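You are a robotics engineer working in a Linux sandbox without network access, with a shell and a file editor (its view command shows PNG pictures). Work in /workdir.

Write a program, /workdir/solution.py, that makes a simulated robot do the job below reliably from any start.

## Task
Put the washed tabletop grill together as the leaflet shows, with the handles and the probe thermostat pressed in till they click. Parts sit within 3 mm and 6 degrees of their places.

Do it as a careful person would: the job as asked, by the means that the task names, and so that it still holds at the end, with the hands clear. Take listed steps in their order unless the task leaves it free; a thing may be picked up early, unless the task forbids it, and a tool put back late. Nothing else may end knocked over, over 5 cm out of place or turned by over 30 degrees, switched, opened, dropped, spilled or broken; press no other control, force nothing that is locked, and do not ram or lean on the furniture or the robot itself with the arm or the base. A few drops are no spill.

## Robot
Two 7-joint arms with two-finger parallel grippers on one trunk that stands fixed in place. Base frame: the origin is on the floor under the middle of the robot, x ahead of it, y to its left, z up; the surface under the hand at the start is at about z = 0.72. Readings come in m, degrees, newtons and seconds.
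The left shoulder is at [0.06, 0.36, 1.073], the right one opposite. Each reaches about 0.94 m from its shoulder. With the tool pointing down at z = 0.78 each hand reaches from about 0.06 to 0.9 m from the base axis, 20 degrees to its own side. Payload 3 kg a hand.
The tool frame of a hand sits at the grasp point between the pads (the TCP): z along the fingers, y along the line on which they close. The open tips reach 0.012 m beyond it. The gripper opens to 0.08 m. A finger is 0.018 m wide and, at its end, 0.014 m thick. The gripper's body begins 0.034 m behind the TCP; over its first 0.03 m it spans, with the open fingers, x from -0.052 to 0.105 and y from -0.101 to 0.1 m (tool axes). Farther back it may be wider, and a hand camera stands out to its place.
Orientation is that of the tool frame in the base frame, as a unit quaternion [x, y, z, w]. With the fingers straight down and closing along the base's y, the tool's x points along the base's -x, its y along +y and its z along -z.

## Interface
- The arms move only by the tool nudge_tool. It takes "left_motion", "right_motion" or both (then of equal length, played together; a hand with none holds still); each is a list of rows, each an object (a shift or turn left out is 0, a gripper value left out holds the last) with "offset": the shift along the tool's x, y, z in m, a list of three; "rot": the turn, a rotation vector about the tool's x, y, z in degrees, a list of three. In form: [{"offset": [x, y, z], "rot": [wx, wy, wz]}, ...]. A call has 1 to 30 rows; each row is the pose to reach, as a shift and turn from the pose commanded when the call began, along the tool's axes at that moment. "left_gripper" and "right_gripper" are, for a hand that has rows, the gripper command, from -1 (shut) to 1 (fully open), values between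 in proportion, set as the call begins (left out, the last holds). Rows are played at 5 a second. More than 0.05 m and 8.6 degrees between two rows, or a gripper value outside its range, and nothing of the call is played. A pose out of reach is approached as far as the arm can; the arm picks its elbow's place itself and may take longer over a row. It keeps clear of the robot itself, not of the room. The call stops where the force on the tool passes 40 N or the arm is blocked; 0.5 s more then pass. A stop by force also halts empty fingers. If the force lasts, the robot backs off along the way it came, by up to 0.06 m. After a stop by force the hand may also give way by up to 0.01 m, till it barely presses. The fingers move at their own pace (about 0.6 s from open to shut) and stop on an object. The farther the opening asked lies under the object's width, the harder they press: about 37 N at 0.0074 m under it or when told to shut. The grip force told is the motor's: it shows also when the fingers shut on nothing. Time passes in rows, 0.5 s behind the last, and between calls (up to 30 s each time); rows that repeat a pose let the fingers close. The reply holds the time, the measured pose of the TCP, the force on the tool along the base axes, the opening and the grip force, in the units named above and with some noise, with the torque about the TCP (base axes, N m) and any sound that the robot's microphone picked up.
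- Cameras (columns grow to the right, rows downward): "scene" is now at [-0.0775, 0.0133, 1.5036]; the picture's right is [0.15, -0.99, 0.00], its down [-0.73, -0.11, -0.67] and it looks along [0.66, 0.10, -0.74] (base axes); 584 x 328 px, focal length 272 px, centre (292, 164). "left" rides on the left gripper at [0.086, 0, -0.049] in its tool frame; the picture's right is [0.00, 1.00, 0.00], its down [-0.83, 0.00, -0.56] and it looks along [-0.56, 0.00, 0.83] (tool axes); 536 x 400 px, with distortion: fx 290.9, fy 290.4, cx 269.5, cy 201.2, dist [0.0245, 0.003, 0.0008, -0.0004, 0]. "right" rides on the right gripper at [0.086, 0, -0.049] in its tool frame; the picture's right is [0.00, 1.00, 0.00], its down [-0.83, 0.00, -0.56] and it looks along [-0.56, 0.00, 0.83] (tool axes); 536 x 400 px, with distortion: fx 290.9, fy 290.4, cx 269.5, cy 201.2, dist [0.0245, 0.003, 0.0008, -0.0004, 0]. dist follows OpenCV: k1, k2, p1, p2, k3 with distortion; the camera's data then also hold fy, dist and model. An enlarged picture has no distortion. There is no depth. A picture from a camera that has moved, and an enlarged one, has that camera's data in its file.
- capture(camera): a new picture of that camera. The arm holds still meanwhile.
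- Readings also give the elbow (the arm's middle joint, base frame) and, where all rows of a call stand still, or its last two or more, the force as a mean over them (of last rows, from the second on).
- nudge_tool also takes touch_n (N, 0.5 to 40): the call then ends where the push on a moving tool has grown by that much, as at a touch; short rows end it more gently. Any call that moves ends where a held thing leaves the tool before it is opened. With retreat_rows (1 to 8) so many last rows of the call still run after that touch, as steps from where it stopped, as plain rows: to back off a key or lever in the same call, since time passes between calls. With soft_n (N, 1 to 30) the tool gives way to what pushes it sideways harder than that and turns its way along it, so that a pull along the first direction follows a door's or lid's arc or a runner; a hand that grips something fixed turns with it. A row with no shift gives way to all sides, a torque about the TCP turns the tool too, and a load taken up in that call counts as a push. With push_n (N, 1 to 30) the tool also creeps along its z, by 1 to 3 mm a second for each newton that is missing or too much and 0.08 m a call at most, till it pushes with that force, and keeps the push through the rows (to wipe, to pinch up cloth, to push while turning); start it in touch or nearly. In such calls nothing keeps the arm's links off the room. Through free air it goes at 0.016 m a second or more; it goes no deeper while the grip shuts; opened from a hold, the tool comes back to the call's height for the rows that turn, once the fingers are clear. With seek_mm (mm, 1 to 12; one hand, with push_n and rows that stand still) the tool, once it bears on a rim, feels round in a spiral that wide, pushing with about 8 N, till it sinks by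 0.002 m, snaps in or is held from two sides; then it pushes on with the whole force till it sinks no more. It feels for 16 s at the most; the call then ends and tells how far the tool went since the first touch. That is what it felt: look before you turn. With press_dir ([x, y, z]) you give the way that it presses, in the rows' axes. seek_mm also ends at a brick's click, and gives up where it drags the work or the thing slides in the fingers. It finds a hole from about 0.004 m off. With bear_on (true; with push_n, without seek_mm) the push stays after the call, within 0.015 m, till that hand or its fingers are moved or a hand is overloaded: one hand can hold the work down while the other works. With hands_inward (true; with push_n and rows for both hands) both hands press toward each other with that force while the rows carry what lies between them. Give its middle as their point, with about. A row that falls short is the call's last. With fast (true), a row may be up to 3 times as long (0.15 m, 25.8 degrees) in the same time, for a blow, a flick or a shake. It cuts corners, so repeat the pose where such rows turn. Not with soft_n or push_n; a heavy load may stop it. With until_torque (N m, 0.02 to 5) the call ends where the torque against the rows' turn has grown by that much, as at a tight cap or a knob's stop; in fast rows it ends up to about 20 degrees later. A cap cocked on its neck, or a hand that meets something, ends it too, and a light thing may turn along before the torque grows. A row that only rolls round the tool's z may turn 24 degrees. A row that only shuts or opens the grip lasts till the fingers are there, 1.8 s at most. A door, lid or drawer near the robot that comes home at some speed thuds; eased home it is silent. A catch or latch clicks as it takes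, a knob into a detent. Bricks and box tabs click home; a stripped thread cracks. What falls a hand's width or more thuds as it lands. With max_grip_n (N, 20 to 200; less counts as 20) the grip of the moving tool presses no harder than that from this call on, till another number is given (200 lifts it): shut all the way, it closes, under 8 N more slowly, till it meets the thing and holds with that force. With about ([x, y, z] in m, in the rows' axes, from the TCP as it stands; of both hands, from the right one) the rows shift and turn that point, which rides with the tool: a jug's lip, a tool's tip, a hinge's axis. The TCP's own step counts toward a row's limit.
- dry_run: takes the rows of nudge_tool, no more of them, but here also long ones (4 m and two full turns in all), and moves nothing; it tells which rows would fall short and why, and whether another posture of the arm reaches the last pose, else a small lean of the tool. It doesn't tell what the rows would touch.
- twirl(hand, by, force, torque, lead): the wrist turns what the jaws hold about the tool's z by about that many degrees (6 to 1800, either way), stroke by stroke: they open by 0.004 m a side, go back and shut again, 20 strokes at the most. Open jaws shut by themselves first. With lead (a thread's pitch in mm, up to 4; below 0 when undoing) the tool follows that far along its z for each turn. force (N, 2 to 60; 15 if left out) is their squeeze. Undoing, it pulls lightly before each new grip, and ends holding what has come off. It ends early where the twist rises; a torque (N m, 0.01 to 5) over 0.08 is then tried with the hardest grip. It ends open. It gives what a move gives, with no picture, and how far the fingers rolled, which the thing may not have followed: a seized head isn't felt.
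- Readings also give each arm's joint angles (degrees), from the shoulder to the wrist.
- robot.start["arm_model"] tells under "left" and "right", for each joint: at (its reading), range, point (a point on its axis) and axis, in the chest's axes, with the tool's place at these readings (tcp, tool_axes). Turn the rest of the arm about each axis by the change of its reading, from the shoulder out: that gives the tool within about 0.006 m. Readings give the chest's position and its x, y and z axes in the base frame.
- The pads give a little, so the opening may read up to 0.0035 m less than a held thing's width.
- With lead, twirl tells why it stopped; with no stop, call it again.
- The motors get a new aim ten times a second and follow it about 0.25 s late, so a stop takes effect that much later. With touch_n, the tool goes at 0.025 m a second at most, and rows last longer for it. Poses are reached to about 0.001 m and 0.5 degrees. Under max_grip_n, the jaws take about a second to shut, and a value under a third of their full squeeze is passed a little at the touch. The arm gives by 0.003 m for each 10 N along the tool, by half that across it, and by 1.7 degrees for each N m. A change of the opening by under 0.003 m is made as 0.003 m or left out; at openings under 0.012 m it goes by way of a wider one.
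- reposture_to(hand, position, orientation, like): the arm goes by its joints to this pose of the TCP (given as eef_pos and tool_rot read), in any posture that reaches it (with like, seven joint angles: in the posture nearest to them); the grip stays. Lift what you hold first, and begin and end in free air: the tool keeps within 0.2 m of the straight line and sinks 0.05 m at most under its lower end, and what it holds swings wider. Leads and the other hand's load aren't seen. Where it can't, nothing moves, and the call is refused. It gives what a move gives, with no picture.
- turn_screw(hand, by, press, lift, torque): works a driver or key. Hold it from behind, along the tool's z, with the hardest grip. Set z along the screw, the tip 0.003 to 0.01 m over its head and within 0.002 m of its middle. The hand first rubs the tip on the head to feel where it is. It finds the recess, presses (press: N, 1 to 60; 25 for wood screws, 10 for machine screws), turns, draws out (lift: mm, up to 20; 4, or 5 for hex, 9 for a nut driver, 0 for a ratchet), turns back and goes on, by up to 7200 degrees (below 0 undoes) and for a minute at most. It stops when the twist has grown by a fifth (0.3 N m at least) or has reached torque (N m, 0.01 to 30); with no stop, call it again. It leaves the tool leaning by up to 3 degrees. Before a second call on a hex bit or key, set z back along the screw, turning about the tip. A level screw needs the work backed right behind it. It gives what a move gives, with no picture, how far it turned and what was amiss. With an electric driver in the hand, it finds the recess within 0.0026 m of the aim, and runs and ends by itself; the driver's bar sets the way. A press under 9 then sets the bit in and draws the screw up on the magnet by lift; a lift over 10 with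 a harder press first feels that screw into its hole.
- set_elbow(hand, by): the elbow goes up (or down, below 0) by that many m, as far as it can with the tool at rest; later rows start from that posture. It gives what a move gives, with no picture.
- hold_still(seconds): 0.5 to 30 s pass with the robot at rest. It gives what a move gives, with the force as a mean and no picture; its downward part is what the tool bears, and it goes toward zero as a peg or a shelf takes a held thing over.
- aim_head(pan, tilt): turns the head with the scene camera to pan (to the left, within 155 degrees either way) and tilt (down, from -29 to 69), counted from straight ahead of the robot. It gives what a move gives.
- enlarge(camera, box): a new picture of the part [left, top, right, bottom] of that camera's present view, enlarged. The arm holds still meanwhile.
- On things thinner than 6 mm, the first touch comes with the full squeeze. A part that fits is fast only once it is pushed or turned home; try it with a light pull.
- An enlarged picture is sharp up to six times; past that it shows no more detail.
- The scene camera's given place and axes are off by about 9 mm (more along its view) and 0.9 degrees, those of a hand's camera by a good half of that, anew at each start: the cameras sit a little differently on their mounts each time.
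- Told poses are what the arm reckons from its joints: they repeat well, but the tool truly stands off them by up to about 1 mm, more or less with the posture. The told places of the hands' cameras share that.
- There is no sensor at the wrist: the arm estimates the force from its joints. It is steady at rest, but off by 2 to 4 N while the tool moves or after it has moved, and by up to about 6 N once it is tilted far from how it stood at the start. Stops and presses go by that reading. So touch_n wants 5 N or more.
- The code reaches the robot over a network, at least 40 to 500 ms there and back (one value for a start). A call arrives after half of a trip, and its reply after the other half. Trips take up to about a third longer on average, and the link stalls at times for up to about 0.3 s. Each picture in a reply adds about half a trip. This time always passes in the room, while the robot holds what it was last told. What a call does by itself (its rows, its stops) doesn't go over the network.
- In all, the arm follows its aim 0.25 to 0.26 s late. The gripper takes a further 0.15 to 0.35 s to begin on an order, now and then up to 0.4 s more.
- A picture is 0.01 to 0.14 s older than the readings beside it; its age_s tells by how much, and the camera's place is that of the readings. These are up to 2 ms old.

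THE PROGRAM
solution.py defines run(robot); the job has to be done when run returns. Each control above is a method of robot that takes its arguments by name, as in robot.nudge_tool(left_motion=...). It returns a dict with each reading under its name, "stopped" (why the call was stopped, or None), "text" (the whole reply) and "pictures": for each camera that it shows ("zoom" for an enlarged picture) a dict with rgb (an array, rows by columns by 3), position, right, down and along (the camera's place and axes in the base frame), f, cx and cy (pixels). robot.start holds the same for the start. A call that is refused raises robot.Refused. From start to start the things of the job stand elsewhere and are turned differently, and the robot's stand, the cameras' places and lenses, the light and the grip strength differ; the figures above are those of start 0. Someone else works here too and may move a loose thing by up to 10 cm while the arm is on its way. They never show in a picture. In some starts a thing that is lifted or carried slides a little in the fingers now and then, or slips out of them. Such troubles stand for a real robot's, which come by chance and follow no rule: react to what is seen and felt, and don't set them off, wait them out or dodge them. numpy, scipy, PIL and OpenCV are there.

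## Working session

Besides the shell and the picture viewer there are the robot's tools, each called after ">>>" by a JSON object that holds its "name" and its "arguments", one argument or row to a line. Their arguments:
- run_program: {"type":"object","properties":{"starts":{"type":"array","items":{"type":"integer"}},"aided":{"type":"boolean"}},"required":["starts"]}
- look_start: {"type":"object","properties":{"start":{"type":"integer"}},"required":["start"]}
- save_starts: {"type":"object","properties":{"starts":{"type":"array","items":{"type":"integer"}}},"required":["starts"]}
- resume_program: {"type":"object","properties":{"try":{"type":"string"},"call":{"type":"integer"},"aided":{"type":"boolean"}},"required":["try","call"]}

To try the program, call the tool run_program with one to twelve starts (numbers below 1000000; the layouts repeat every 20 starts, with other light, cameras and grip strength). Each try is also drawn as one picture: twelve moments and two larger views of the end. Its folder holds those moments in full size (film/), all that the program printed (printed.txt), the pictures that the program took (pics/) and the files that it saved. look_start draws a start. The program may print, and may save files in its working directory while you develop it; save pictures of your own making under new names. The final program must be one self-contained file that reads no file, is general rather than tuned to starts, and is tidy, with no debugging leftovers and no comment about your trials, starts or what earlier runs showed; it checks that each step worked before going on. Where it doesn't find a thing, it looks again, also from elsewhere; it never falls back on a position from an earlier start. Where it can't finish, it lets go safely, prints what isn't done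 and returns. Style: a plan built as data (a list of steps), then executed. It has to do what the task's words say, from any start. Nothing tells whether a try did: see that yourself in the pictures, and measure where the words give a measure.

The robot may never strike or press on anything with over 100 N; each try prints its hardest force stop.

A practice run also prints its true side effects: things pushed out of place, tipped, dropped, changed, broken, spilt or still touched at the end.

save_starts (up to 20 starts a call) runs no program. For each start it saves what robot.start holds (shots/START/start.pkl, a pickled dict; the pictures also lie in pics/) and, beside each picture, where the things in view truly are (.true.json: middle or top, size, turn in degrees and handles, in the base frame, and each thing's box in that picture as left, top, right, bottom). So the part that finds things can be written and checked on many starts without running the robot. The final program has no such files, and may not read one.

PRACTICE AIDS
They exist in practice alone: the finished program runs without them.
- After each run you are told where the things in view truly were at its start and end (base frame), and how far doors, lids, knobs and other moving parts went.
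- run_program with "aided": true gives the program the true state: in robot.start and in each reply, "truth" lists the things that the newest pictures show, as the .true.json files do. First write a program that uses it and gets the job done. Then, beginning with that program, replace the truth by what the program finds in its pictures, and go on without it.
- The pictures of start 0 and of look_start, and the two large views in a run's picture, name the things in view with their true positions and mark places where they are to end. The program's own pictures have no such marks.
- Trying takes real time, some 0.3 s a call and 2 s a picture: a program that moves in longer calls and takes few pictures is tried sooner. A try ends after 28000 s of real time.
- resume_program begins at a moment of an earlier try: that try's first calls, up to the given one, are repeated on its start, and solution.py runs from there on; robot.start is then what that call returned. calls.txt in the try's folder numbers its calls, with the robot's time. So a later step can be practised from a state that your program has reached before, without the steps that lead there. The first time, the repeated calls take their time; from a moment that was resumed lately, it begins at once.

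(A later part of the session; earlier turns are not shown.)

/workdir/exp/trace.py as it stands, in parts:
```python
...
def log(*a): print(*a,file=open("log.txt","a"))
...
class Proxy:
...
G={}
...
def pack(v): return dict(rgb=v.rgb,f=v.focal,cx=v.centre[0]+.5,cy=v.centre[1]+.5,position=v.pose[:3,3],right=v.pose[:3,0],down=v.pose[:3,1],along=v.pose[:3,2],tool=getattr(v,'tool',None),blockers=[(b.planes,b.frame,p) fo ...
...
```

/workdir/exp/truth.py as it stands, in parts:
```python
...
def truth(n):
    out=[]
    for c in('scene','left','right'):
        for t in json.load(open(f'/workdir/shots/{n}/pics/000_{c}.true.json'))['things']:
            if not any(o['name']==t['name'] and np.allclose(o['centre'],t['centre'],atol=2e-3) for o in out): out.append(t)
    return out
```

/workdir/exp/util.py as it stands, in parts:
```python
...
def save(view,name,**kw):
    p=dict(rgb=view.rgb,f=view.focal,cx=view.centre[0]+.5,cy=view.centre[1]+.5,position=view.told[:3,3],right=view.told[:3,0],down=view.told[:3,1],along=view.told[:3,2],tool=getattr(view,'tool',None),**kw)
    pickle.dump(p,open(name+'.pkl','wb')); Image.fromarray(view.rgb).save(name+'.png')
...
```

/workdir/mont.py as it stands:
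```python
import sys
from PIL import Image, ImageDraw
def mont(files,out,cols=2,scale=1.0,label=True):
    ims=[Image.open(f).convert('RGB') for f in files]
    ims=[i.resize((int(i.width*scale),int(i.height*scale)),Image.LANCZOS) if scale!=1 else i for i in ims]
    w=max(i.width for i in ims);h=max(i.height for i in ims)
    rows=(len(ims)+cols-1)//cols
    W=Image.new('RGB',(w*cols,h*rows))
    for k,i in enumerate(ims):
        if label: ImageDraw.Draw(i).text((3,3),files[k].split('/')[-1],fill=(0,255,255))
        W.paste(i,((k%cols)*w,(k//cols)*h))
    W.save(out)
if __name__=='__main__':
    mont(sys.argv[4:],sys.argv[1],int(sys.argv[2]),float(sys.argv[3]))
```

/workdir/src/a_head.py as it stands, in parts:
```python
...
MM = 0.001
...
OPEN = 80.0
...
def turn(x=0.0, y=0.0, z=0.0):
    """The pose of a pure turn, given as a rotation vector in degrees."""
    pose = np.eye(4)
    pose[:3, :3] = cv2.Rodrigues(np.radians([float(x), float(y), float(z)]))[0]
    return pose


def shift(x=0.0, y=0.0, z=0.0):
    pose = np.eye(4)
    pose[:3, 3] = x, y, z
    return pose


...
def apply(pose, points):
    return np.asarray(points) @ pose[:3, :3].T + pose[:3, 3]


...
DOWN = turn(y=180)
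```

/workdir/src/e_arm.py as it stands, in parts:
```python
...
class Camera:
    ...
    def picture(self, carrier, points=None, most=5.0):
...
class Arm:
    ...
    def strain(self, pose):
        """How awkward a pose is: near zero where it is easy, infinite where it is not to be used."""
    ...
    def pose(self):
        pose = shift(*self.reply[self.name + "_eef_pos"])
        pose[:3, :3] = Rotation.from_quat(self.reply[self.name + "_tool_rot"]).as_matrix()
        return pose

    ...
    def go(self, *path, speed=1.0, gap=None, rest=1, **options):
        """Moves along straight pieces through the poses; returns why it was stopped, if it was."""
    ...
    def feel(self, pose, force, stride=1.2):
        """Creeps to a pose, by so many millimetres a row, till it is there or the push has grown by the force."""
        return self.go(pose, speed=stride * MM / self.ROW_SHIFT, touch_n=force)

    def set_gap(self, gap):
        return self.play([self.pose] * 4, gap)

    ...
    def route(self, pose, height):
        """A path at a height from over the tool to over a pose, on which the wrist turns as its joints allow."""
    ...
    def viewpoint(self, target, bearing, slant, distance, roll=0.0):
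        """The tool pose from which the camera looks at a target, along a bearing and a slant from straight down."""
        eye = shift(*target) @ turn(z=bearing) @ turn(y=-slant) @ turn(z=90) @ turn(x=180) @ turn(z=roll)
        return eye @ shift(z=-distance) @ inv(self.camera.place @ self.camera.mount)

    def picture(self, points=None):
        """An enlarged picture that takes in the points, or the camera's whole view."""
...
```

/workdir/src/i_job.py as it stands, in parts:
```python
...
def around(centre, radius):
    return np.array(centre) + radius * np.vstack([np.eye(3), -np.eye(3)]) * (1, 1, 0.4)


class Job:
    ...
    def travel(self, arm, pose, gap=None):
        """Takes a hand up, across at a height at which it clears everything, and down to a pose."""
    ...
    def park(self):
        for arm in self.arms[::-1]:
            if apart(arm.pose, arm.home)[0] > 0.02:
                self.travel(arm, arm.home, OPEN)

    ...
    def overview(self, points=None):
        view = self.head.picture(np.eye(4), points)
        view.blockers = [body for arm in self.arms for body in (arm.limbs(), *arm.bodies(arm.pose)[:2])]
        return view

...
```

```bash
cd /workdir && F='s/  */ /g; s/stopped in row/ST/; s/the force on the tool changed by as much as was asked; the comm.*/touch/; s/ q \[[^]]*\]//; s/ q $//'; grep "follow_housing" runs/010_start0/log.txt | awk '{print $2,$3,$5,$6,$7,$8,$9,$10,$11}' | sed 's/_follow_housing_housing//; s/in.*//' | tr '\n' ';' | cut -c1-2200; echo; awk '/^STEP 13/,0' runs/010_start0/log.txt | grep -v "settle" | sed "$F" | cut -c1-170 | head -90
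```

```text
f003 0.84/328 [-0. -0. -0. -0. -0. -0.] ;f006 0.89/391 [-0. 0. -0. -0. -0. 0.] ;f010 0.89/784 [ 0.1 0.1 0. -0. 0. 0.;f013 0.91/1009 [-0.2 0. 0. 0. 0. 0. ];f017 0.92/1075 [ 0. 0. -0. 0. 0. -0.];f020 0.92/1181 [-0. -0. -0. 0. 0. 0.] ;f024 0.93/1057 [-0. 0. -0. -0. 0. 0.] ;f027 0.93/1089 [-0. -0. -0. -0. 0. -0.] ;f031 0.91/845 [ 0.1 -0. 0. 0. -0. -0.;f034 0.91/918 [-0.1 -0. -0. -0. 0. 0. ];f038 0.90/660 [ 0. 0. -0. -0. 0. 0.];f041 0.90/788 [-0. -0. 0. -0. 0. -0.] ;f045 0.93/845 [ 0.1 0.1 0. -0. 0. -0.;f048 0.93/897 [-0. -0.1 -0. -0. 0. -0. ];f052 0.94/623 [ 0. 0. -0. -0. -0. 0.];f055 0.94/622 [-0. -0. -0. -0. -0. -0.] ;f058 0.90/584 [-0.1 -0.1 0. 0. -0. 0. ];f062 0.85/553 [ 0.1 0. 0. 0. -0. 0.;f065 0.85/550 [-0.2 0. 0. 0. -0. 0.1] ;f069 0.92/378 [-0. 0.1 0. 0. 0. 0. ];f072 0.90/421 [-0.1 -0.1 0. 0. 0. -0.1] ;f076 0.87/474 [ 0. -0.1 -0. -0. -0. -0.;f079 0.92/443 [ 0. -0. -0. -0. -0. -0.];f083 0.79/349 [-0. 0.1 -0. -0. -0. 0. ];f086 0.80/376 [-0. -0.1 -0. 0. -0. -0. ];f090 0.90/389 [ 0.1 -0. -0. -0. -0. -0.;f093 0.90/393 [-0.1 0. -0. -0. -0. 0. ];f097 0.91/387 [ 0.1 -0. -0. 0. -0. -0.;f100 0.90/381 [-0.1 -0. -0. -0. -0. -0. ];f104 0.46/60 [-0.3 0.1 -0. -0. 0. -0. ];f107 0.48/51 [-0.1 -0.1 -0. -0. 0. -0. ];f110 0.00/0 [0. 0. 0. 0. 0. 0.] ;f114 0.47/102 [-1. 3.5 0. 0. 0. -0.4] ;

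STEP 13 bun warmer call 400 t 812 real 1101
 TAKE bun warmer left hold 22 slack 0 at [ 69.1 -507.6 2.9 0. 1.4 83.8] to [43. 0. 94. 0. 0. 0.]
 #401 t819 l go<travel<take n14 g54 err [-0. 0. 2.4 -0.4 -0.1 -0.3] F [ 1. 1.4 -0.4] gap 53.8 
 #402 t820 l go<travel<take n3 err [-0.8 0.2 0.7 -0.2 -0.1 0.3] F [ 0.3 0.2 -1. ] gap 53.8
 FIT f096_take_warmer 0.75/416 moved [-0.7 -1.1 -0.6 0.2 -0.8 0.1] in housing [ 70.1 -508.4 2.3 0.7 0.9 83.9]
 #404 t823 l go<take<take n4 err [ 0.3 0.3 -0.6 0.3 -0.1 0.2] F [-1.6 -0.2 -1.4] gap 53.8
 #408 t830 l go<feel<take n9 {'touch_n': 7} err [ 0.4 -0.8 -0.3 -0.1 0. -0.1] F [-1.3 0.7 -2.4] gap 53.8 
 #409 t833 l go<feel<take n9 {'touch_n': 5} err [-0.6 0.4 -0.1 -0.1 0. -0.1] F [-0.8 0.2 -1.5] gap 53.8 
 #413 t839 l set_gap<take<take n4 g0 err [-0. 0.2 0.2 0. 0. 0.1] F [-1.4 1.4 -1.9] gap 45.8
 #414 t841 l go<take<take n7 err [-0.1 0.2 0.1 -0.1 0. 0. ] F [-1.2 0.1 -1.6] gap 45.8
 #415 t844 l go<travel<put n5 err [ 0.4 0.1 -0.2 -0.1 0. 0. ] F [-0.5 -1.5 -2.3] gap 45.8
 #416 t849 l go<travel<put n19 err [ 0.2 -0.5 0.7 -0.3 0. -0.1] F [-0.9 -4.1 -1.5] gap 45.8 
 #417 t850 l go<travel<put n3 err [-0.1 -0.1 -0. 0.1 0.1 -0.2] F [-3.3 -2.1 -2.9] gap 45.8
 FIT f097_follow_housing_housing 0.91/387 moved [ 0.1 -0. -0. 0. -0. -0. ] in housing [ 0.1 -0. -0. 0. -0. -0. ]
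 FIT f098_close_view_housing 0.32/16 moved [-0.8 0. -0.2 -0. 0. 0. ] in housing [-0.8 0. -0.2 -0. 0. 0. ]
 FIT f099_line_up_warmer 0.69/558 0.73/145 0.67/413 moved [ 0.6 -0.1 0.9 0.2 -0.3 0.1] in housing [ 42.6 -0.7 122.6 0.4 -0.1 0.2]
 #420 t853 l go<line_up<put n3 err [-0.4 0.1 -0.6 -0.1 0. 0.4] F [-3.2 -3.4 -3.2] gap 45.8
 #424 t862 l go<feel<put n20 {'touch_n': 8} err [-1.6 -0.4 -8.4 0.2 -0.6 0.2] F [-1.6 0.5 -1.5] gap 45.8 ST 18 (left hand): touch
 #425 t864 l set_gap<put<do n4 g54 err [ 0. 0. 0. 0.2 0.5 -0. ] F [-2.2 -0.2 0.1] gap 53.8
 #426 t866 l go<put<do n6 err [-0.2 -0.5 -0.1 0. 0. 0. ] F [-0.8 0.1 -2.5] gap 53.8
 FIT f100_follow_housing_housing 0.90/381 moved [-0.1 -0. -0. -0. -0. -0. ] in housing [-0.1 -0. -0. -0. -0. -0. ]
 FIT f101_close_view_housing 0.44/18 moved [-0.9 0.1 -0.2 -0. 0. 0. ] in housing [-0.9 0.1 -0.2 -0. 0. 0. ]
 FIT f102_is_seated_warmer 0.75/936 0.82/391 0.71/545 moved [-1.5 0.6 5.8 -2.1 0.2 -0.2] in housing [41.6 0.6 99.8 -2.1 0.2 -0.2]
STEP 14 grease cup call 428 t 866 real 1186
 TAKE grease cup right hold 0 slack 0 at [-111.5 -340.9 5.5 1. 0.6 -0.1] to [-72.8 0. 10. 0. 0. 0. ]
 #429 t872 l go<travel<travel n14 g80.0 err [ 0.4 -1. 1.6 -0.2 -0.3 -0. ] F [-1.5 0.4 -1.6] gap 79.8 
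 #430 t877 r go<travel<take n20 g34 err [-0.7 -0.5 0.5 -0.1 0.1 -0.1] F [-1.1 -2.9 -0.8] gap 34.4 
 #431 t879 r go<travel<take n5 g34 err [-0.2 0.4 -1.1 0.2 0.1 0.1] F [-0.6 -2. -1. ] gap 34.4
 FIT f103_take_cup 0.93/170 moved [ 0.4 2.2 -1.1 -0.4 -0.7 -0. ] in housing [-111.1 -338.7 4.4 0.7 -0.1 -0.1]
 #433 t881 r go<take<take n4 err [ 0.6 -0.1 0.1 0.2 -0.2 0. ] F [-1.1 0. -1.3] gap 34.4
 #437 t888 r go<feel<take n9 {'touch_n': 7} err [-0.2 -0.3 0.4 0.2 -0.2 0.1] F [ 1. -1.5 -1.4] gap 34.4 
 #438 t891 r go<feel<take n9 {'touch_n': 5} err [ 0.3 -0. -0.3 -0.4 -0.2 -0.1] F [ 0. -0.4 -0.9] gap 34.4 
 #442 t898 r set_gap<take<take n4 g0 err [-0.1 -0.1 -0. 0. 0. 0. ] F [ 0.2 -1.3 -2.4] gap 21.7
 #443 t900 r go<take<take n7 err [-0.1 0. 0.2 0. 0. 0. ] F [ 0. -1.6 -5. ] gap 21.7
 #444 t902 r go<travel<put n4 err [-0.4 0.4 0.1 -0. -0. 0. ] F [-0.1 -0.5 -4.4] gap 21.7
 #445 t905 r go<travel<put n10 err [-0.3 -0. -0.8 0.2 0.1 0.2] F [ 1.1 -1.7 -2.1] gap 21.7 
 #446 t907 r go<travel<put n5 err [ 0.4 0.2 -0.7 0.2 -0.2 -0.1] F [-0.9 0.3 -2. ] gap 21.7
 FIT f104_follow_housing_housing 0.46/60 moved [-0.3 0.1 -0. -0. 0. -0. ] in housing [-0.3 0.1 -0. -0. 0. -0. ]
 FIT f105_close_view_housing 0.86/27 moved [ 1. 0. 0.6 0. -0. -0. ] in housing [ 1. 0. 0.6 0. -0. -0. ]
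 FIT f106_line_up_cup 0.65/173 0.65/173 0.00/0 moved [-0.3 0.2 -4.3 -0.3 -0.1 -0.2] in housing [-160.9 0.9 5.8 -0.2 -0. -0.1]
 #449 t910 r go<line_up<put n3 err [-0. -0.2 0.2 -0.3 -0.2 0. ] F [-0.9 1.4 -3.4] gap 21.7
 FIT f107_follow_housing_housing 0.48/51 moved [-0.1 -0.1 -0. -0. 0. -0. ] in housing [-0.1 -0.1 -0. -0. 0. -0. ]
 FIT f108_close_view_housing 0.91/28 moved [ 2.6 -0.5 1.4 0. -0. -0. ] in housing [ 2.6 -0.5 1.4 0. -0. -0. ]
 FIT f109_line_up_cup 0.62/180 0.62/180 0.00/0 moved [ 0. 0. -0. 0. -0.1 0. ] in housing [-161.7 0.7 9.1 0.2 -0. 0.1]
 #455 t917 r go<line_up<put n3 err [ 0.7 -0. -0.5 0.2 0.4 0.1] F [-0.2 1.2 -3.1] gap 21.7
 #459 t924 r go<feel<put n20 {'touch_n': 8} err [-27.8 -1. -14.7 0. -0.1 0. ] F [-2.3 0.1 -2.6] gap 21.7 ST 7 (right hand): touch
 #460 t925 r set_gap<put<do n4 g34 err [0.2 1.1 0.2 0. 0. 0. ] F [-1. -0.2 -2.2] gap 33.6
 #461 t928 r go<put<do n6 err [-0.2 0. -0.2 0. 0. 0. ] F [-0.4 -1.1 -2.7] gap 33.6
 FIT f110_follow_housing_housing 0.00/0 moved [0. 0. 0. 0. 0. 0.] in housing [0. 0. 0. 0. 0. 0.]
 FIT f111_close_view_housing 0.00/0 moved [0. 0. 0. 0. 0. 0.] in housing [0. 0. 0. 0. 0. 0.]
 FIT f112_is_seated_cup 0.15/128 0.14/127 0.00/0 moved [-0.2 -6. -7.2 1.3 -2.3 -0.9] in housing [-103.9 -42.5 -2.6 1.5 -3.5 -2.2]
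STEP 15 probe thermostat call 463 t 928 real 1267
 TAKE probe thermostat right hold 0 slack 0 at [-131.3 -272. -1.3 0. -1.9 -0.8] to [-104. -92. 7. 0. 0. 0.]
 #464 t935 r go<travel<take n20 g52 err [-0.8 0.4 -0.4 0.3 -0.1 0. ] F [ 1.7 0.9 -0.6] gap 51.7 
 #465 t937 r go<travel<take n5 g52 err [ 0.9 -0.2 -0.2 -0. -0.2 0.2] F [ 1. -0.7 0.2] gap 51.7
 FIT f113_take_thermostat 0.63/177 moved [ 1.6 0.7 0.2 0. 0.1 -0.5] in housing [-129.7 -271.3 -1. 0.1 -1.7 -1.4]
 #467 t939 r go<take<take n4 err [ 0.1 -0. 0.3 0. 0.2 -0.4] F [-0.3 -0.3 -0.4] gap 51.7
 #469 t943 r go<feel<take n8 {'touch_n': 7} err [-0.4 0.2 -0.4 0. -0.3 0. ] F [ 0.2 -1.6 0.8] gap 51.7
 #470 t946 r go<feel<take n10 {'touch_n': 5} err [-0.2 0.2 0.5 -0.4 0.3 0. ] F [-1. -0.5 -0.3] gap 51.7 
 #474 t952 r set_gap<take<take n4 g0 err [ 0.2 -0.1 -0.3 -0.1 -0.5 0.1] F [ 0.1 -1.1 -2.8] gap 39.5
 #475 t955 r go<take<take n7 err [-0.2 0.1 -0.1 0. 0.1 -0. ] F [-1.1 1. -1.9] gap 39.5
 #476 t956 r go<travel<put n3 err [-0. -0.3 -0.6 -0. -0. -0. ] F [ 0.5 -0.5 -3.2] gap 39.5
 #477 t959 r go<travel<put n6 err [ 1.7 1.3 0.3 -0.1 0.3 -0.4] F [-3.5 -0.1 -1.8] gap 44.3
 #478 t960 r go<travel<put n3 err [ 0.1 -0.1 -2.3 -0.2 -0.4 0.1] F [-4.7 -1.8 5.6] gap 42.9
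 FIT f114_follow_housing_housing 0.47/102 moved [-1. 3.5 0. 0. 0. -0.4] in housing [-1. 3.5 0. 0. 0. -0.4]
 FIT f115_close_view_housing 0.00/0 moved [0. 0. 0. 0. 0. 0.] in housing [0. 0. 0. 0. 0. 0.]
 FIT f116_line_up_thermostat 0.26/119 0.25/120 0.00/0 moved [-2.4 -1.4 2. 1.6 -2.8 -1.8] in housing [-149.5 -98.1 11.6 1.8 -3.2 -1.4]
Traceback (most recent call last):
 File "solution.py", line 1568, in run
 _run(robot)
 ~~~~^^^^^^^
 File "solution.py", line 1469, in run
 job.do(kind, seat)
 ~~~~~~^^^^^^^^^^^^
 File "solution.py", line 1554, in do
 return _do(s,kind,seat)
 File "solution.py", line 1433, in do
 self.put(part, move)
 ~~~~~~~~^^^^^^^^^^^^
 File "solution.py", line 1385, in put
 goal = mm(z=place.drop) @ self.line_up(part, move)
 ~~~~~~~~~~~~^^^^^^^^^^^^
 File "solution.py", line 1369, in line_up
 raise Trouble("the %s cannot be made out in the fingers" % part.kind.name)
<run_path>.Trouble: the probe thermostat cannot be made out in the fingers

END t 960 real 1300 calls 480
```

```bash
cd /workdir && F='s/  */ /g; s/stopped in row/ST/; s/the force on the tool changed by as much as was asked; the comm.*/touch/;  s/ q $//'; awk '/^STEP 6/,0' runs/010_start3/log.txt | grep -v "settle" | sed "$F" | cut -c1-210 | head -24; grep -h "feel<put" runs/010_start0/log.txt | sed "$F" | sed 's/ q \[[^]]*\]//'| cut -c1-150
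```

```text
STEP 6 heating element call 215 t 480 real 659
 TAKE heating element right hold 0 slack 0 at [ 168. -368.4 5.7 -2.2 1.7 -5.2] to [ 0. -74. 39.5 0. 0. 0. ]
 #216 t486 l go<travel<travel n19 g80.0 err [ 1.3 0.5 0. -0.1 -0.2 -0.3] F [0.5 0.1 0.2] gap 79.9 q [-10 -28 -6 154 -3 53 -13] 
 #217 t491 r go<travel<take n13 g54 err [-2. 0.6 -1.7 0.1 -0.1 -0.2] F [-0.8 -1.8 -0.2] gap 53.8 q [ 11 51 -2 77 0 54 -76] 
 #218 t492 r go<travel<take n3 err [ 0.9 -0.3 0.1 0.2 -0. -0.1] F [ 0.1 -0.7 0. ] gap 53.8
 FIT f044_take_element 0.73/415 moved [-0.3 0.8 -0.2 0.1 -1. -0.2] in housing [ 167.8 -367.6 5.4 -2.1 0.7 -5.3]
 #220 t495 r go<take<take n4 err [-0.8 0.1 0.1 -0.3 -0.1 0. ] F [ 0. -0.5 0.1] gap 53.8
 #224 t502 r go<feel<take n8 {'touch_n': 7} err [-0.5 0.3 -0. -0.1 -0.1 0. ] F [-0.2 -0.9 -0.6] gap 53.8
 #225 t504 r go<feel<take n9 {'touch_n': 5} err [ 0.3 -0.4 -0. -0.1 -0.1 0. ] F [-0.8 -0.3 -0.1] gap 53.8 q [ 11 60 -3 74 1 47 -76] 
 #229 t511 r set_gap<take<take n4 g0 err [-0. -0. 0.1 0. 0. 0. ] F [-0.8 -0.4 0. ] gap 44.0
 #230 t514 r go<take<take n7 err [ 0.3 -0.2 0.2 0. 0. 0. ] F [-0.5 -0.7 -1. ] gap 44.0
 #231 t515 r go<travel<put n4 err [-0.3 0.3 -0.1 0.2 0.1 0. ] F [-1.3 -0.9 -0.3] gap 33.9 q ST 4 (right hand): the held thing left the tool; the commanded pose is now the measured one
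Traceback (most recent call last):
 File "solution.py", line 1568, in run
 _run(robot)
 ~~~~^^^^^^^
 File "solution.py", line 1469, in run
 job.do(kind, seat)
 ~~~~~~^^^^^^^^^^^^
 File "solution.py", line 1554, in do
 return _do(s,kind,seat)
 File "solution.py", line 1433, in do
 self.put(part, move)
 ~~~~~~~~^^^^^^^^^^^^
```

```bash
cd /workdir && python3 - <<'E'
from PIL import Image
fs=['f103_take_cup','f106_line_up_cup','f112_is_seated_cup']
ims=[Image.open(f'runs/010_start0/{f}.jpg') for f in fs]
W=max(i.width for i in ims); out=Image.new('RGB',(W,sum(i.height for i in ims))); y=0
for i in ims: out.paste(i,(0,y)); y+=i.height
out=out.resize((int(out.width*.75),int(out.height*.75))); out.save('tmp/a.png'); print(out.size)
E
ls runs/010_start0 | grep -v "^f[0-9]\|^v[0-9]\|^state"
```

```text
(1260, 1336)
calls.txt
film
film.png
log.txt
pics
printed.txt
solution.py
```

View /workdir/tmp/a.png

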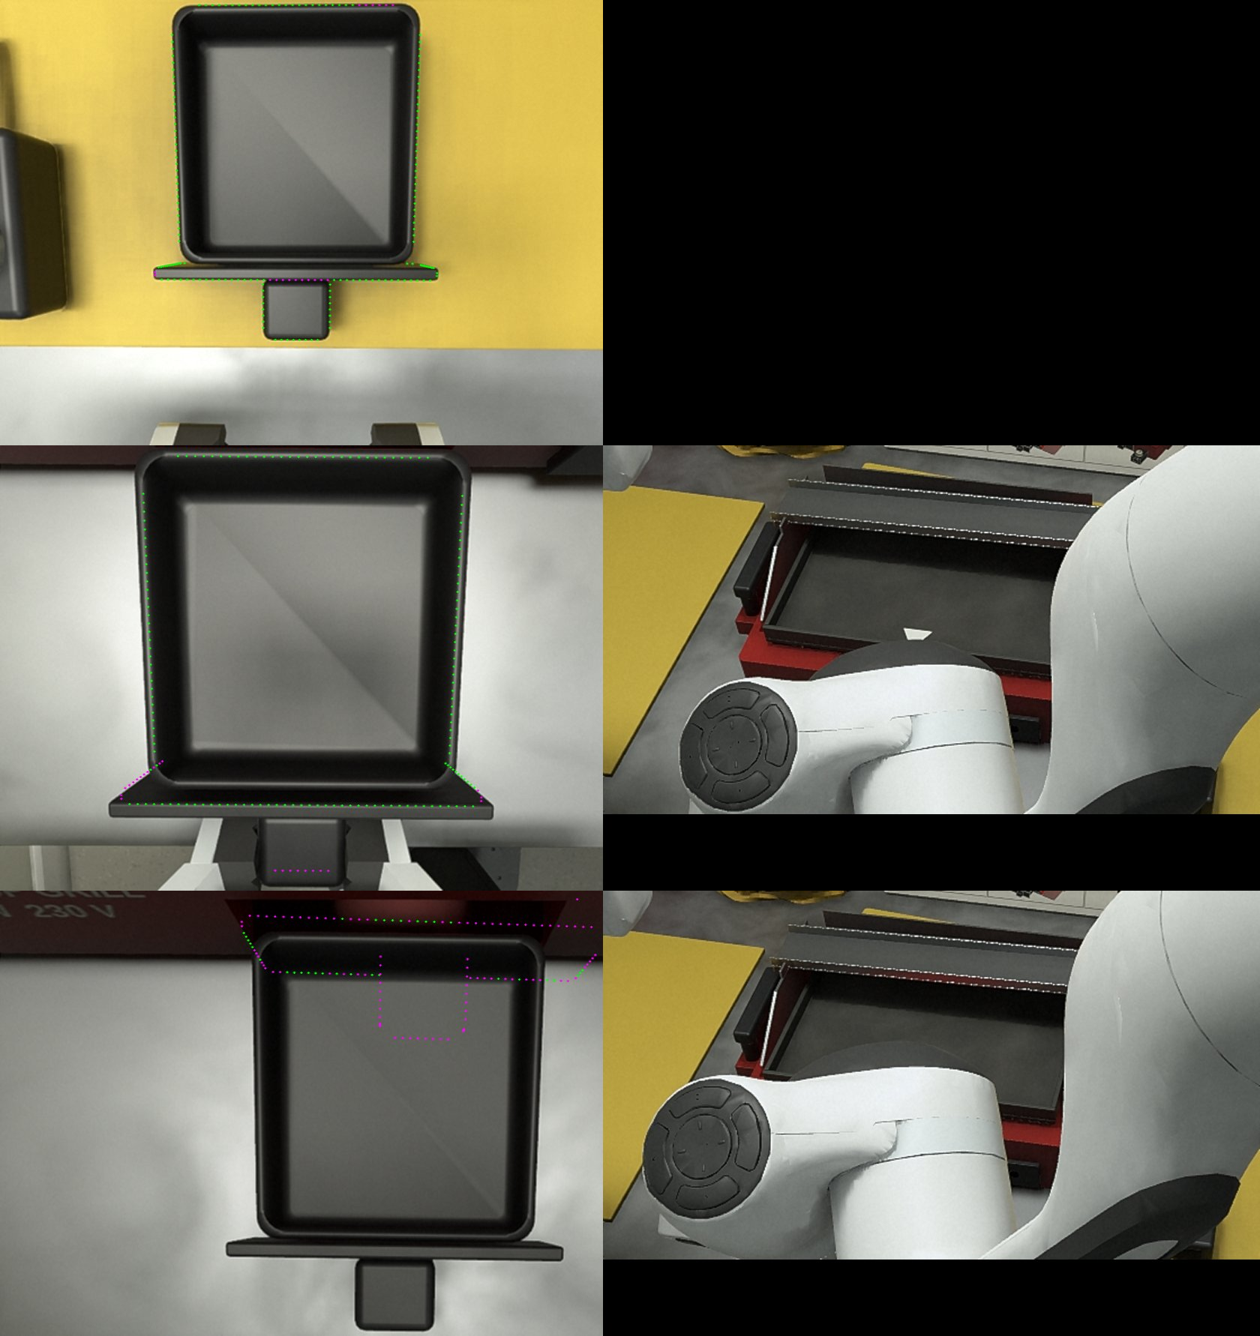

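```bash
cd /workdir && cat > exp/t1.py <<'E'
from exp.truth import *
for n in range(20):
    T=truth(n); h=np.array([t for t in T if t['name']=='grill housing'][0]['centre'])
    s='%2d h(%.0f,%.0f)'%(n,h[0]*1000,h[1]*1000)
    for t in T:
        d=(np.array(t['centre'])-h)*1000
        if t['name']=='insulator' and (t['centre'][2]<.735 or d[1]>-205): s+=' ins(%.0f,%.0f,z%.0f,%.0f %s)'%(d[0],d[1],t['centre'][2]*1000-720,t['yaw'],np.round(np.array(t['size'])*1000).astype(int))
        if t['name'] in('grease cup','heating element','cooking plate'): s+=' %s(%.0f,%.0f,%.0f)'%(t['name'].split()[1][:3],d[0],d[1],t['yaw']+90)
    print(s)
E
./py exp/t1.py; ls runs/010_start10/film | head -20
```

```text
 0 h(615,265) pla(-99,359,-1) ins(-133,-160,z13,-153 [18 18 26]) ele(121,-301,0) cup(-111,-340,0)
 1 h(615,165) pla(-87,333,5) ele(138,-290,5) cup(-68,-336,-82)
 2 h(665,265) pla(-76,351,6) ins(-71,-177,z8,3 [18 18 26]) ele(148,-318,164) cup(-110,-340,0)
 3 h(615,115) pla(-96,339,6) ele(176,-295,-5) cup(-134,-351,85)
 4 h(565,115) pla(-70,390,-18) ins(78,-181,z8,-10 [18 18 26]) ele(120,-304,3) cup(-132,-364,105)
 5 h(515,65) pla(-80,341,4) ins(-32,-202,z19,88 [18 18 26]) ele(165,-441,182) cup(-109,-347,-40)
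 6 h(565,215) pla(-107,368,-3) ins(-89,-172,z8,-176 [18 18 26]) ele(121,-301,0) cup(-132,-339,205)
 7 h(565,165) pla(-72,376,-2) ins(4,-203,z19,21 [18 18 26]) ele(121,-301,0) cup(-111,-340,0)
 8 h(565,265) pla(-77,342,4) ins(-61,-176,z8,178 [18 18 26]) ele(129,-311,193) cup(-110,-340,0)
 9 h(565,215) pla(-84,347,-8) ele(121,-300,0) cup(-110,-340,0)
10 h(665,165) pla(-70,375,0) ele(167,-362,-85) cup(-132,-342,222)
11 h(665,115) pla(-72,420,-21) ins(81,-189,z13,20 [18 18 26]) ele(150,-308,1) cup(-81,-350,1)
12 h(615,115) pla(-84,360,-4) ins(-42,-185,z8,177 [18 18 26]) ins(-134,-160,z13,-165 [18 18 26]) ele(139,-302,4) cup(-89,-357,4)
13 h(515,215) pla(-125,406,174) ele(121,-301,0) cup(-111,-340,0)
14 h(665,115) pla(-47,377,0) ins(-74,-186,z13,-86 [18 18 26]) ele(121,-301,0) cup(-111,-340,0)
15 h(665,265) pla(-54,377,-5) ele(175,-403,184) cup(-104,-347,4)
16 h(665,165) pla(-83,362,7) ins(4,-190,z13,-168 [18 18 26]) ele(119,-309,-1) cup(-127,-346,144)
17 h(515,215) pla(-98,330,6) ins(-98,-190,z13,-120 [18 18 26]) ele(169,-361,-10) cup(-108,-365,-83)
18 h(565,65) pla(-54,357,4) ele(138,-313,-8) cup(-111,-340,0)
19 h(665,65) pla(-84,342,7) ele(138,-290,5) cup(-90,-334,103)
00_0s.png
01_27s.png
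02_57s.png
03_94s.png
04_142s.png
05_179s.png
06_249s.png
07_320s.png
08_397s.png
09_492s.png
10_641s.png
11_791s.png
```

View /workdir/runs/010_start10/film.png

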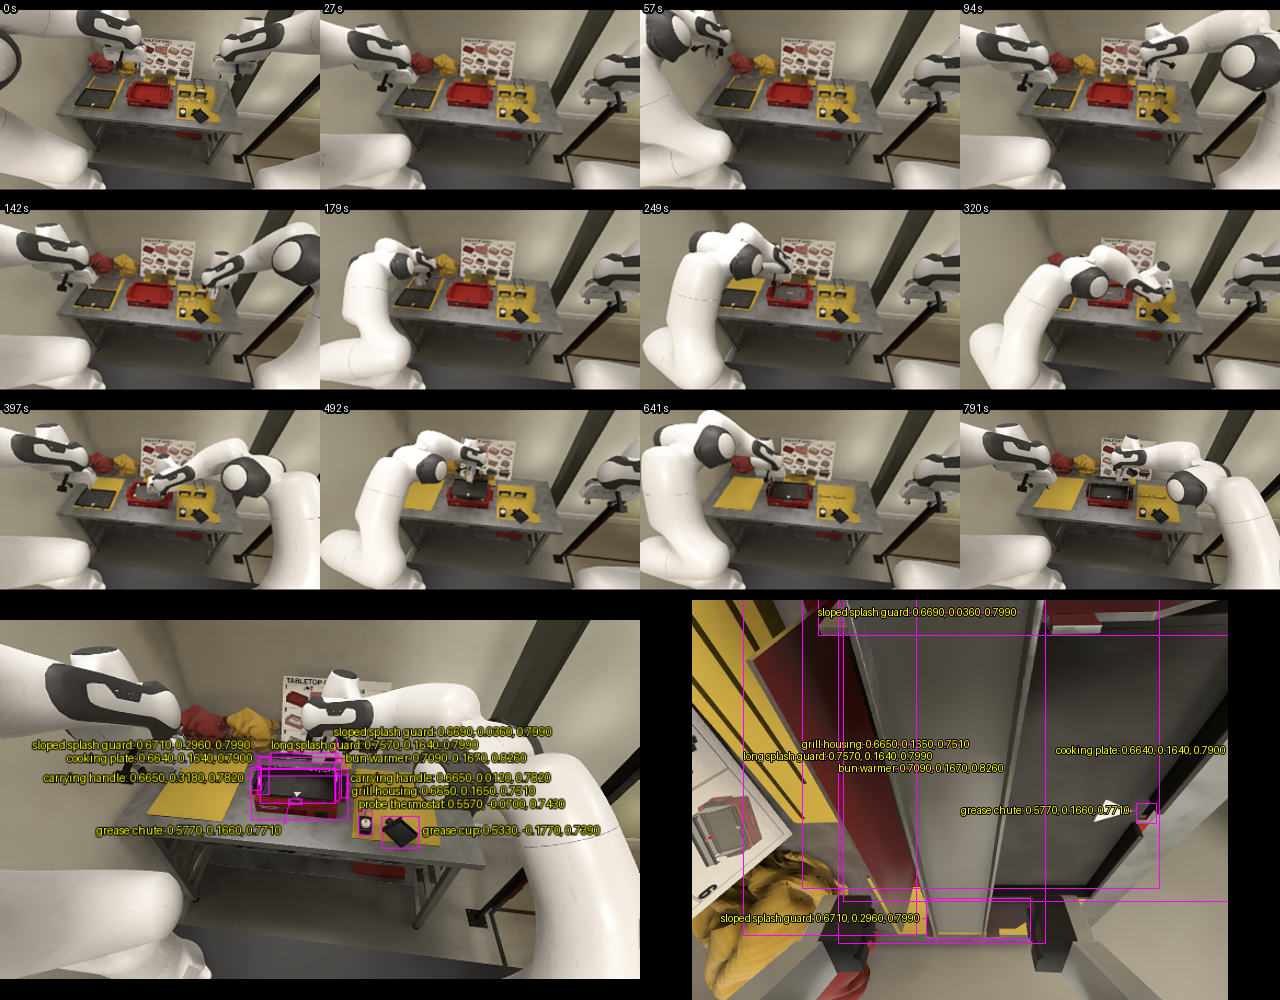

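```bash
cd /workdir && cat > exp/probe.py <<'E'
def run(robot):
    robot=G['r']=Proxy(robot); job=Job(robot); job.park(); a=job.left
    def T(x,z,yaw): return shift(x,.165,z)@turn(z=yaw)@DOWN
    job.travel(a,T(.42,.80,0),0); a.set_gap(0); a.go(T(.42,.718,0),speed=.4)
    log('edge',a.feel(T(.50,.718,0),6,3),a.pose[:3,3]); edge=a.pose[0,3]+.009
    a.go(T(edge-.03,.718,0),speed=.3); a.go(T(edge-.03,.80,0))
    for yaw,ds in((0,(16,20,24,28,32,40,50)),(90,(40,70,85,92,98)),(-90,(40,70,85,92,98)),(-180,(16,22,28,35,45,55,65,75,85,95,102))):
        job.travel(a,T(edge-.05,.80,yaw),0)
        v=job.overview(around(apply(a.pose,(0,0,-.06)),.13)); Image.fromarray(v.rgb).save('hand%d.png'%yaw)
        for d in ds:
            x=edge-d*MM; a.go(T(x,.74 if d==ds[0] else .70,yaw),speed=.5); a.go(T(x,.70,yaw),speed=.5)
            st=a.feel(T(x,.635,yaw),6,2.3)
            log('PROBE yaw',yaw,'d %.1f'%((edge-a.pose[0,3])/MM),'behind tcp %.1f'%((.72-a.pose[2,3])/MM),bool(st))
            a.go(T(x,.70,yaw),speed=.5)
        a.go(T(x,.80,yaw))
    # show the right hand to the left camera
    job.travel(a,a.home,OPEN); r=job.right
    for yaw in (0,90,180):
        r.go(*r.route(shift(.55,-.02,.92)@turn(z=yaw)@DOWN,.92),shift(.55,-.02,.92)@turn(z=yaw)@DOWN)
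        if yaw==0:
            p=a.viewpoint(np.array([.55,-.02,.97]),-90,75,.3); log(a.strain(p))
            a.go(*a.route(p,1.0),p)
        v=a.picture(); pickle.dump(dict(pack(v),hand=r.pose),open('side%d.pkl'%yaw,'wb')); Image.fromarray(v.rgb).save('side%d.png'%yaw)
E
./mk exp/probe.py
```

```text
(no output)
```

>>> {"name": "run_program", "arguments": {
  "starts": [10]
}}

```text
start 10: the program ran to its end; ended at 268 s after 143 calls; force stops 1, the hardest at 40 N; side effects: none; picture: runs/011_start10/film.png
truly, at the start (base frame, m): grill housing middle [0.665, 0.165, 0.751], turned -90.0 degrees; cooking plate middle [0.595, 0.54, 0.739], turned -90.0 degrees; heat reflector middle [0.774, 0.539, 0.735], turned -90.0 degrees; insulator middle [0.65, -0.05, 0.739], turned -90.0 degrees; insulator middle [0.65, -0.093, 0.739], turned -90.0 degrees; insulator middle [0.665, -0.136, 0.739], turned -14.0 degrees; insulator middle [0.65, -0.179, 0.739], turned -90.0 degrees; heating element middle [0.832, -0.197, 0.734], turned -175.0 degrees; grease chute middle [0.65, -0.228, 0.739], turned -90.0 degrees; grease cup middle [0.533, -0.177, 0.739], turned 132.0 degrees; bun warmer middle [0.698, -0.337, 0.733], turned 156.0 degrees; long splash guard middle [0.861, 0.119, 0.759], turned -90.0 degrees; sloped splash guard middle [0.836, 0.119, 0.759], turned -90.0 degrees; sloped splash guard middle [0.811, 0.119, 0.759], turned -90.0 degrees; carrying handle middle [0.705, -0.082, 0.751], turned 0.0 degrees; carrying handle middle [0.705, -0.192, 0.751], turned 0.0 degrees
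truly, at the end (base frame, m): grill housing middle [0.665, 0.165, 0.751], turned -90.0 degrees; cooking plate middle [0.595, 0.54, 0.739], turned -90.0 degrees; heat reflector middle [0.774, 0.539, 0.735], turned -90.0 degrees; insulator middle [0.65, -0.05, 0.739], turned -90.0 degrees; insulator middle [0.65, -0.093, 0.739], turned -90.0 degrees; insulator middle [0.665, -0.136, 0.739], turned -14.0 degrees; insulator middle [0.65, -0.179, 0.739], turned -90.0 degrees; heating element middle [0.832, -0.197, 0.734], turned -175.0 degrees; grease chute middle [0.65, -0.228, 0.739], turned -90.0 degrees; grease cup middle [0.533, -0.177, 0.739], turned 132.0 degrees; bun warmer middle [0.698, -0.337, 0.733], turned 156.0 degrees; long splash guard middle [0.861, 0.119, 0.759], turned -90.0 degrees; sloped splash guard middle [0.836, 0.119, 0.759], turned -90.0 degrees; sloped splash guard middle [0.811, 0.119, 0.759], turned -90.0 degrees; carrying handle middle [0.705, -0.082, 0.751], turned 0.0 degrees; carrying handle middle [0.705, -0.192, 0.751], turned 0.0 degrees
```

```bash
cd /workdir && grep "PROBE\|^edge" runs/011_start10/log.txt | cut -c1-120 | sed 's/PROBE yaw//; s/behind tcp//' | tr '\n' ';'; grep -n "40 N\|blocked" runs/011_start10/log.txt | cut -c1-250; cd runs/011_start10; python3 ../../mont.py ../../tmp/a.png 3 1 side0.png side90.png side180.png hand0.png hand90.png hand-180.png
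```

```text
edge stopped in row 8 (left hand): the force on the tool changed by as much as was asked; the commanded pose now lies on; 0 d 16.0  35.2 True; 0 d 19.5  44.9 True; 0 d 23.4  45.0 True; 0 d 28.1  44.8 True; 0 d 31.9  44.7 True; 0 d 40.5  45.0 True; 0 d 49.8  44.9 True; 90 d 39.9  34.3 True; 90 d 70.1  34.3 True; 90 d 85.6  34.4 True; 90 d 91.9  34.7 True; 90 d 97.8  39.8 True; -90 d 39.3  33.9 True; -90 d 69.5  34.0 True; -90 d 85.0  34.8 True; -90 d 92.5  28.2 True; -90 d 98.2  41.1 True; -180 d 16.5  35.1 True; -180 d 21.4  48.8 True; -180 d 28.8  49.2 True; -180 d 34.2  49.2 True; -180 d 45.0  49.0 True; -180 d 55.0  49.3 True; -180 d 64.4  49.1 True; -180 d 74.6  49.6 True; -180 d 84.8  49.2 True; -180 d 95.1  49.1 True; -180 d 102.2  59.4 True;98:   #84 t149 l go<feel<run n30  {'touch_n': 6} err [ -0.2  -0.2 -43.9  -0.5   0.   -0.2] F [-1.6 -1.5  0.5] gap 2.0 q [ 36  37  -4 155 -12 -12 -46] stopped in row 12 (left hand): the force on the tool passed its limit at 40 N (the readings are from
```

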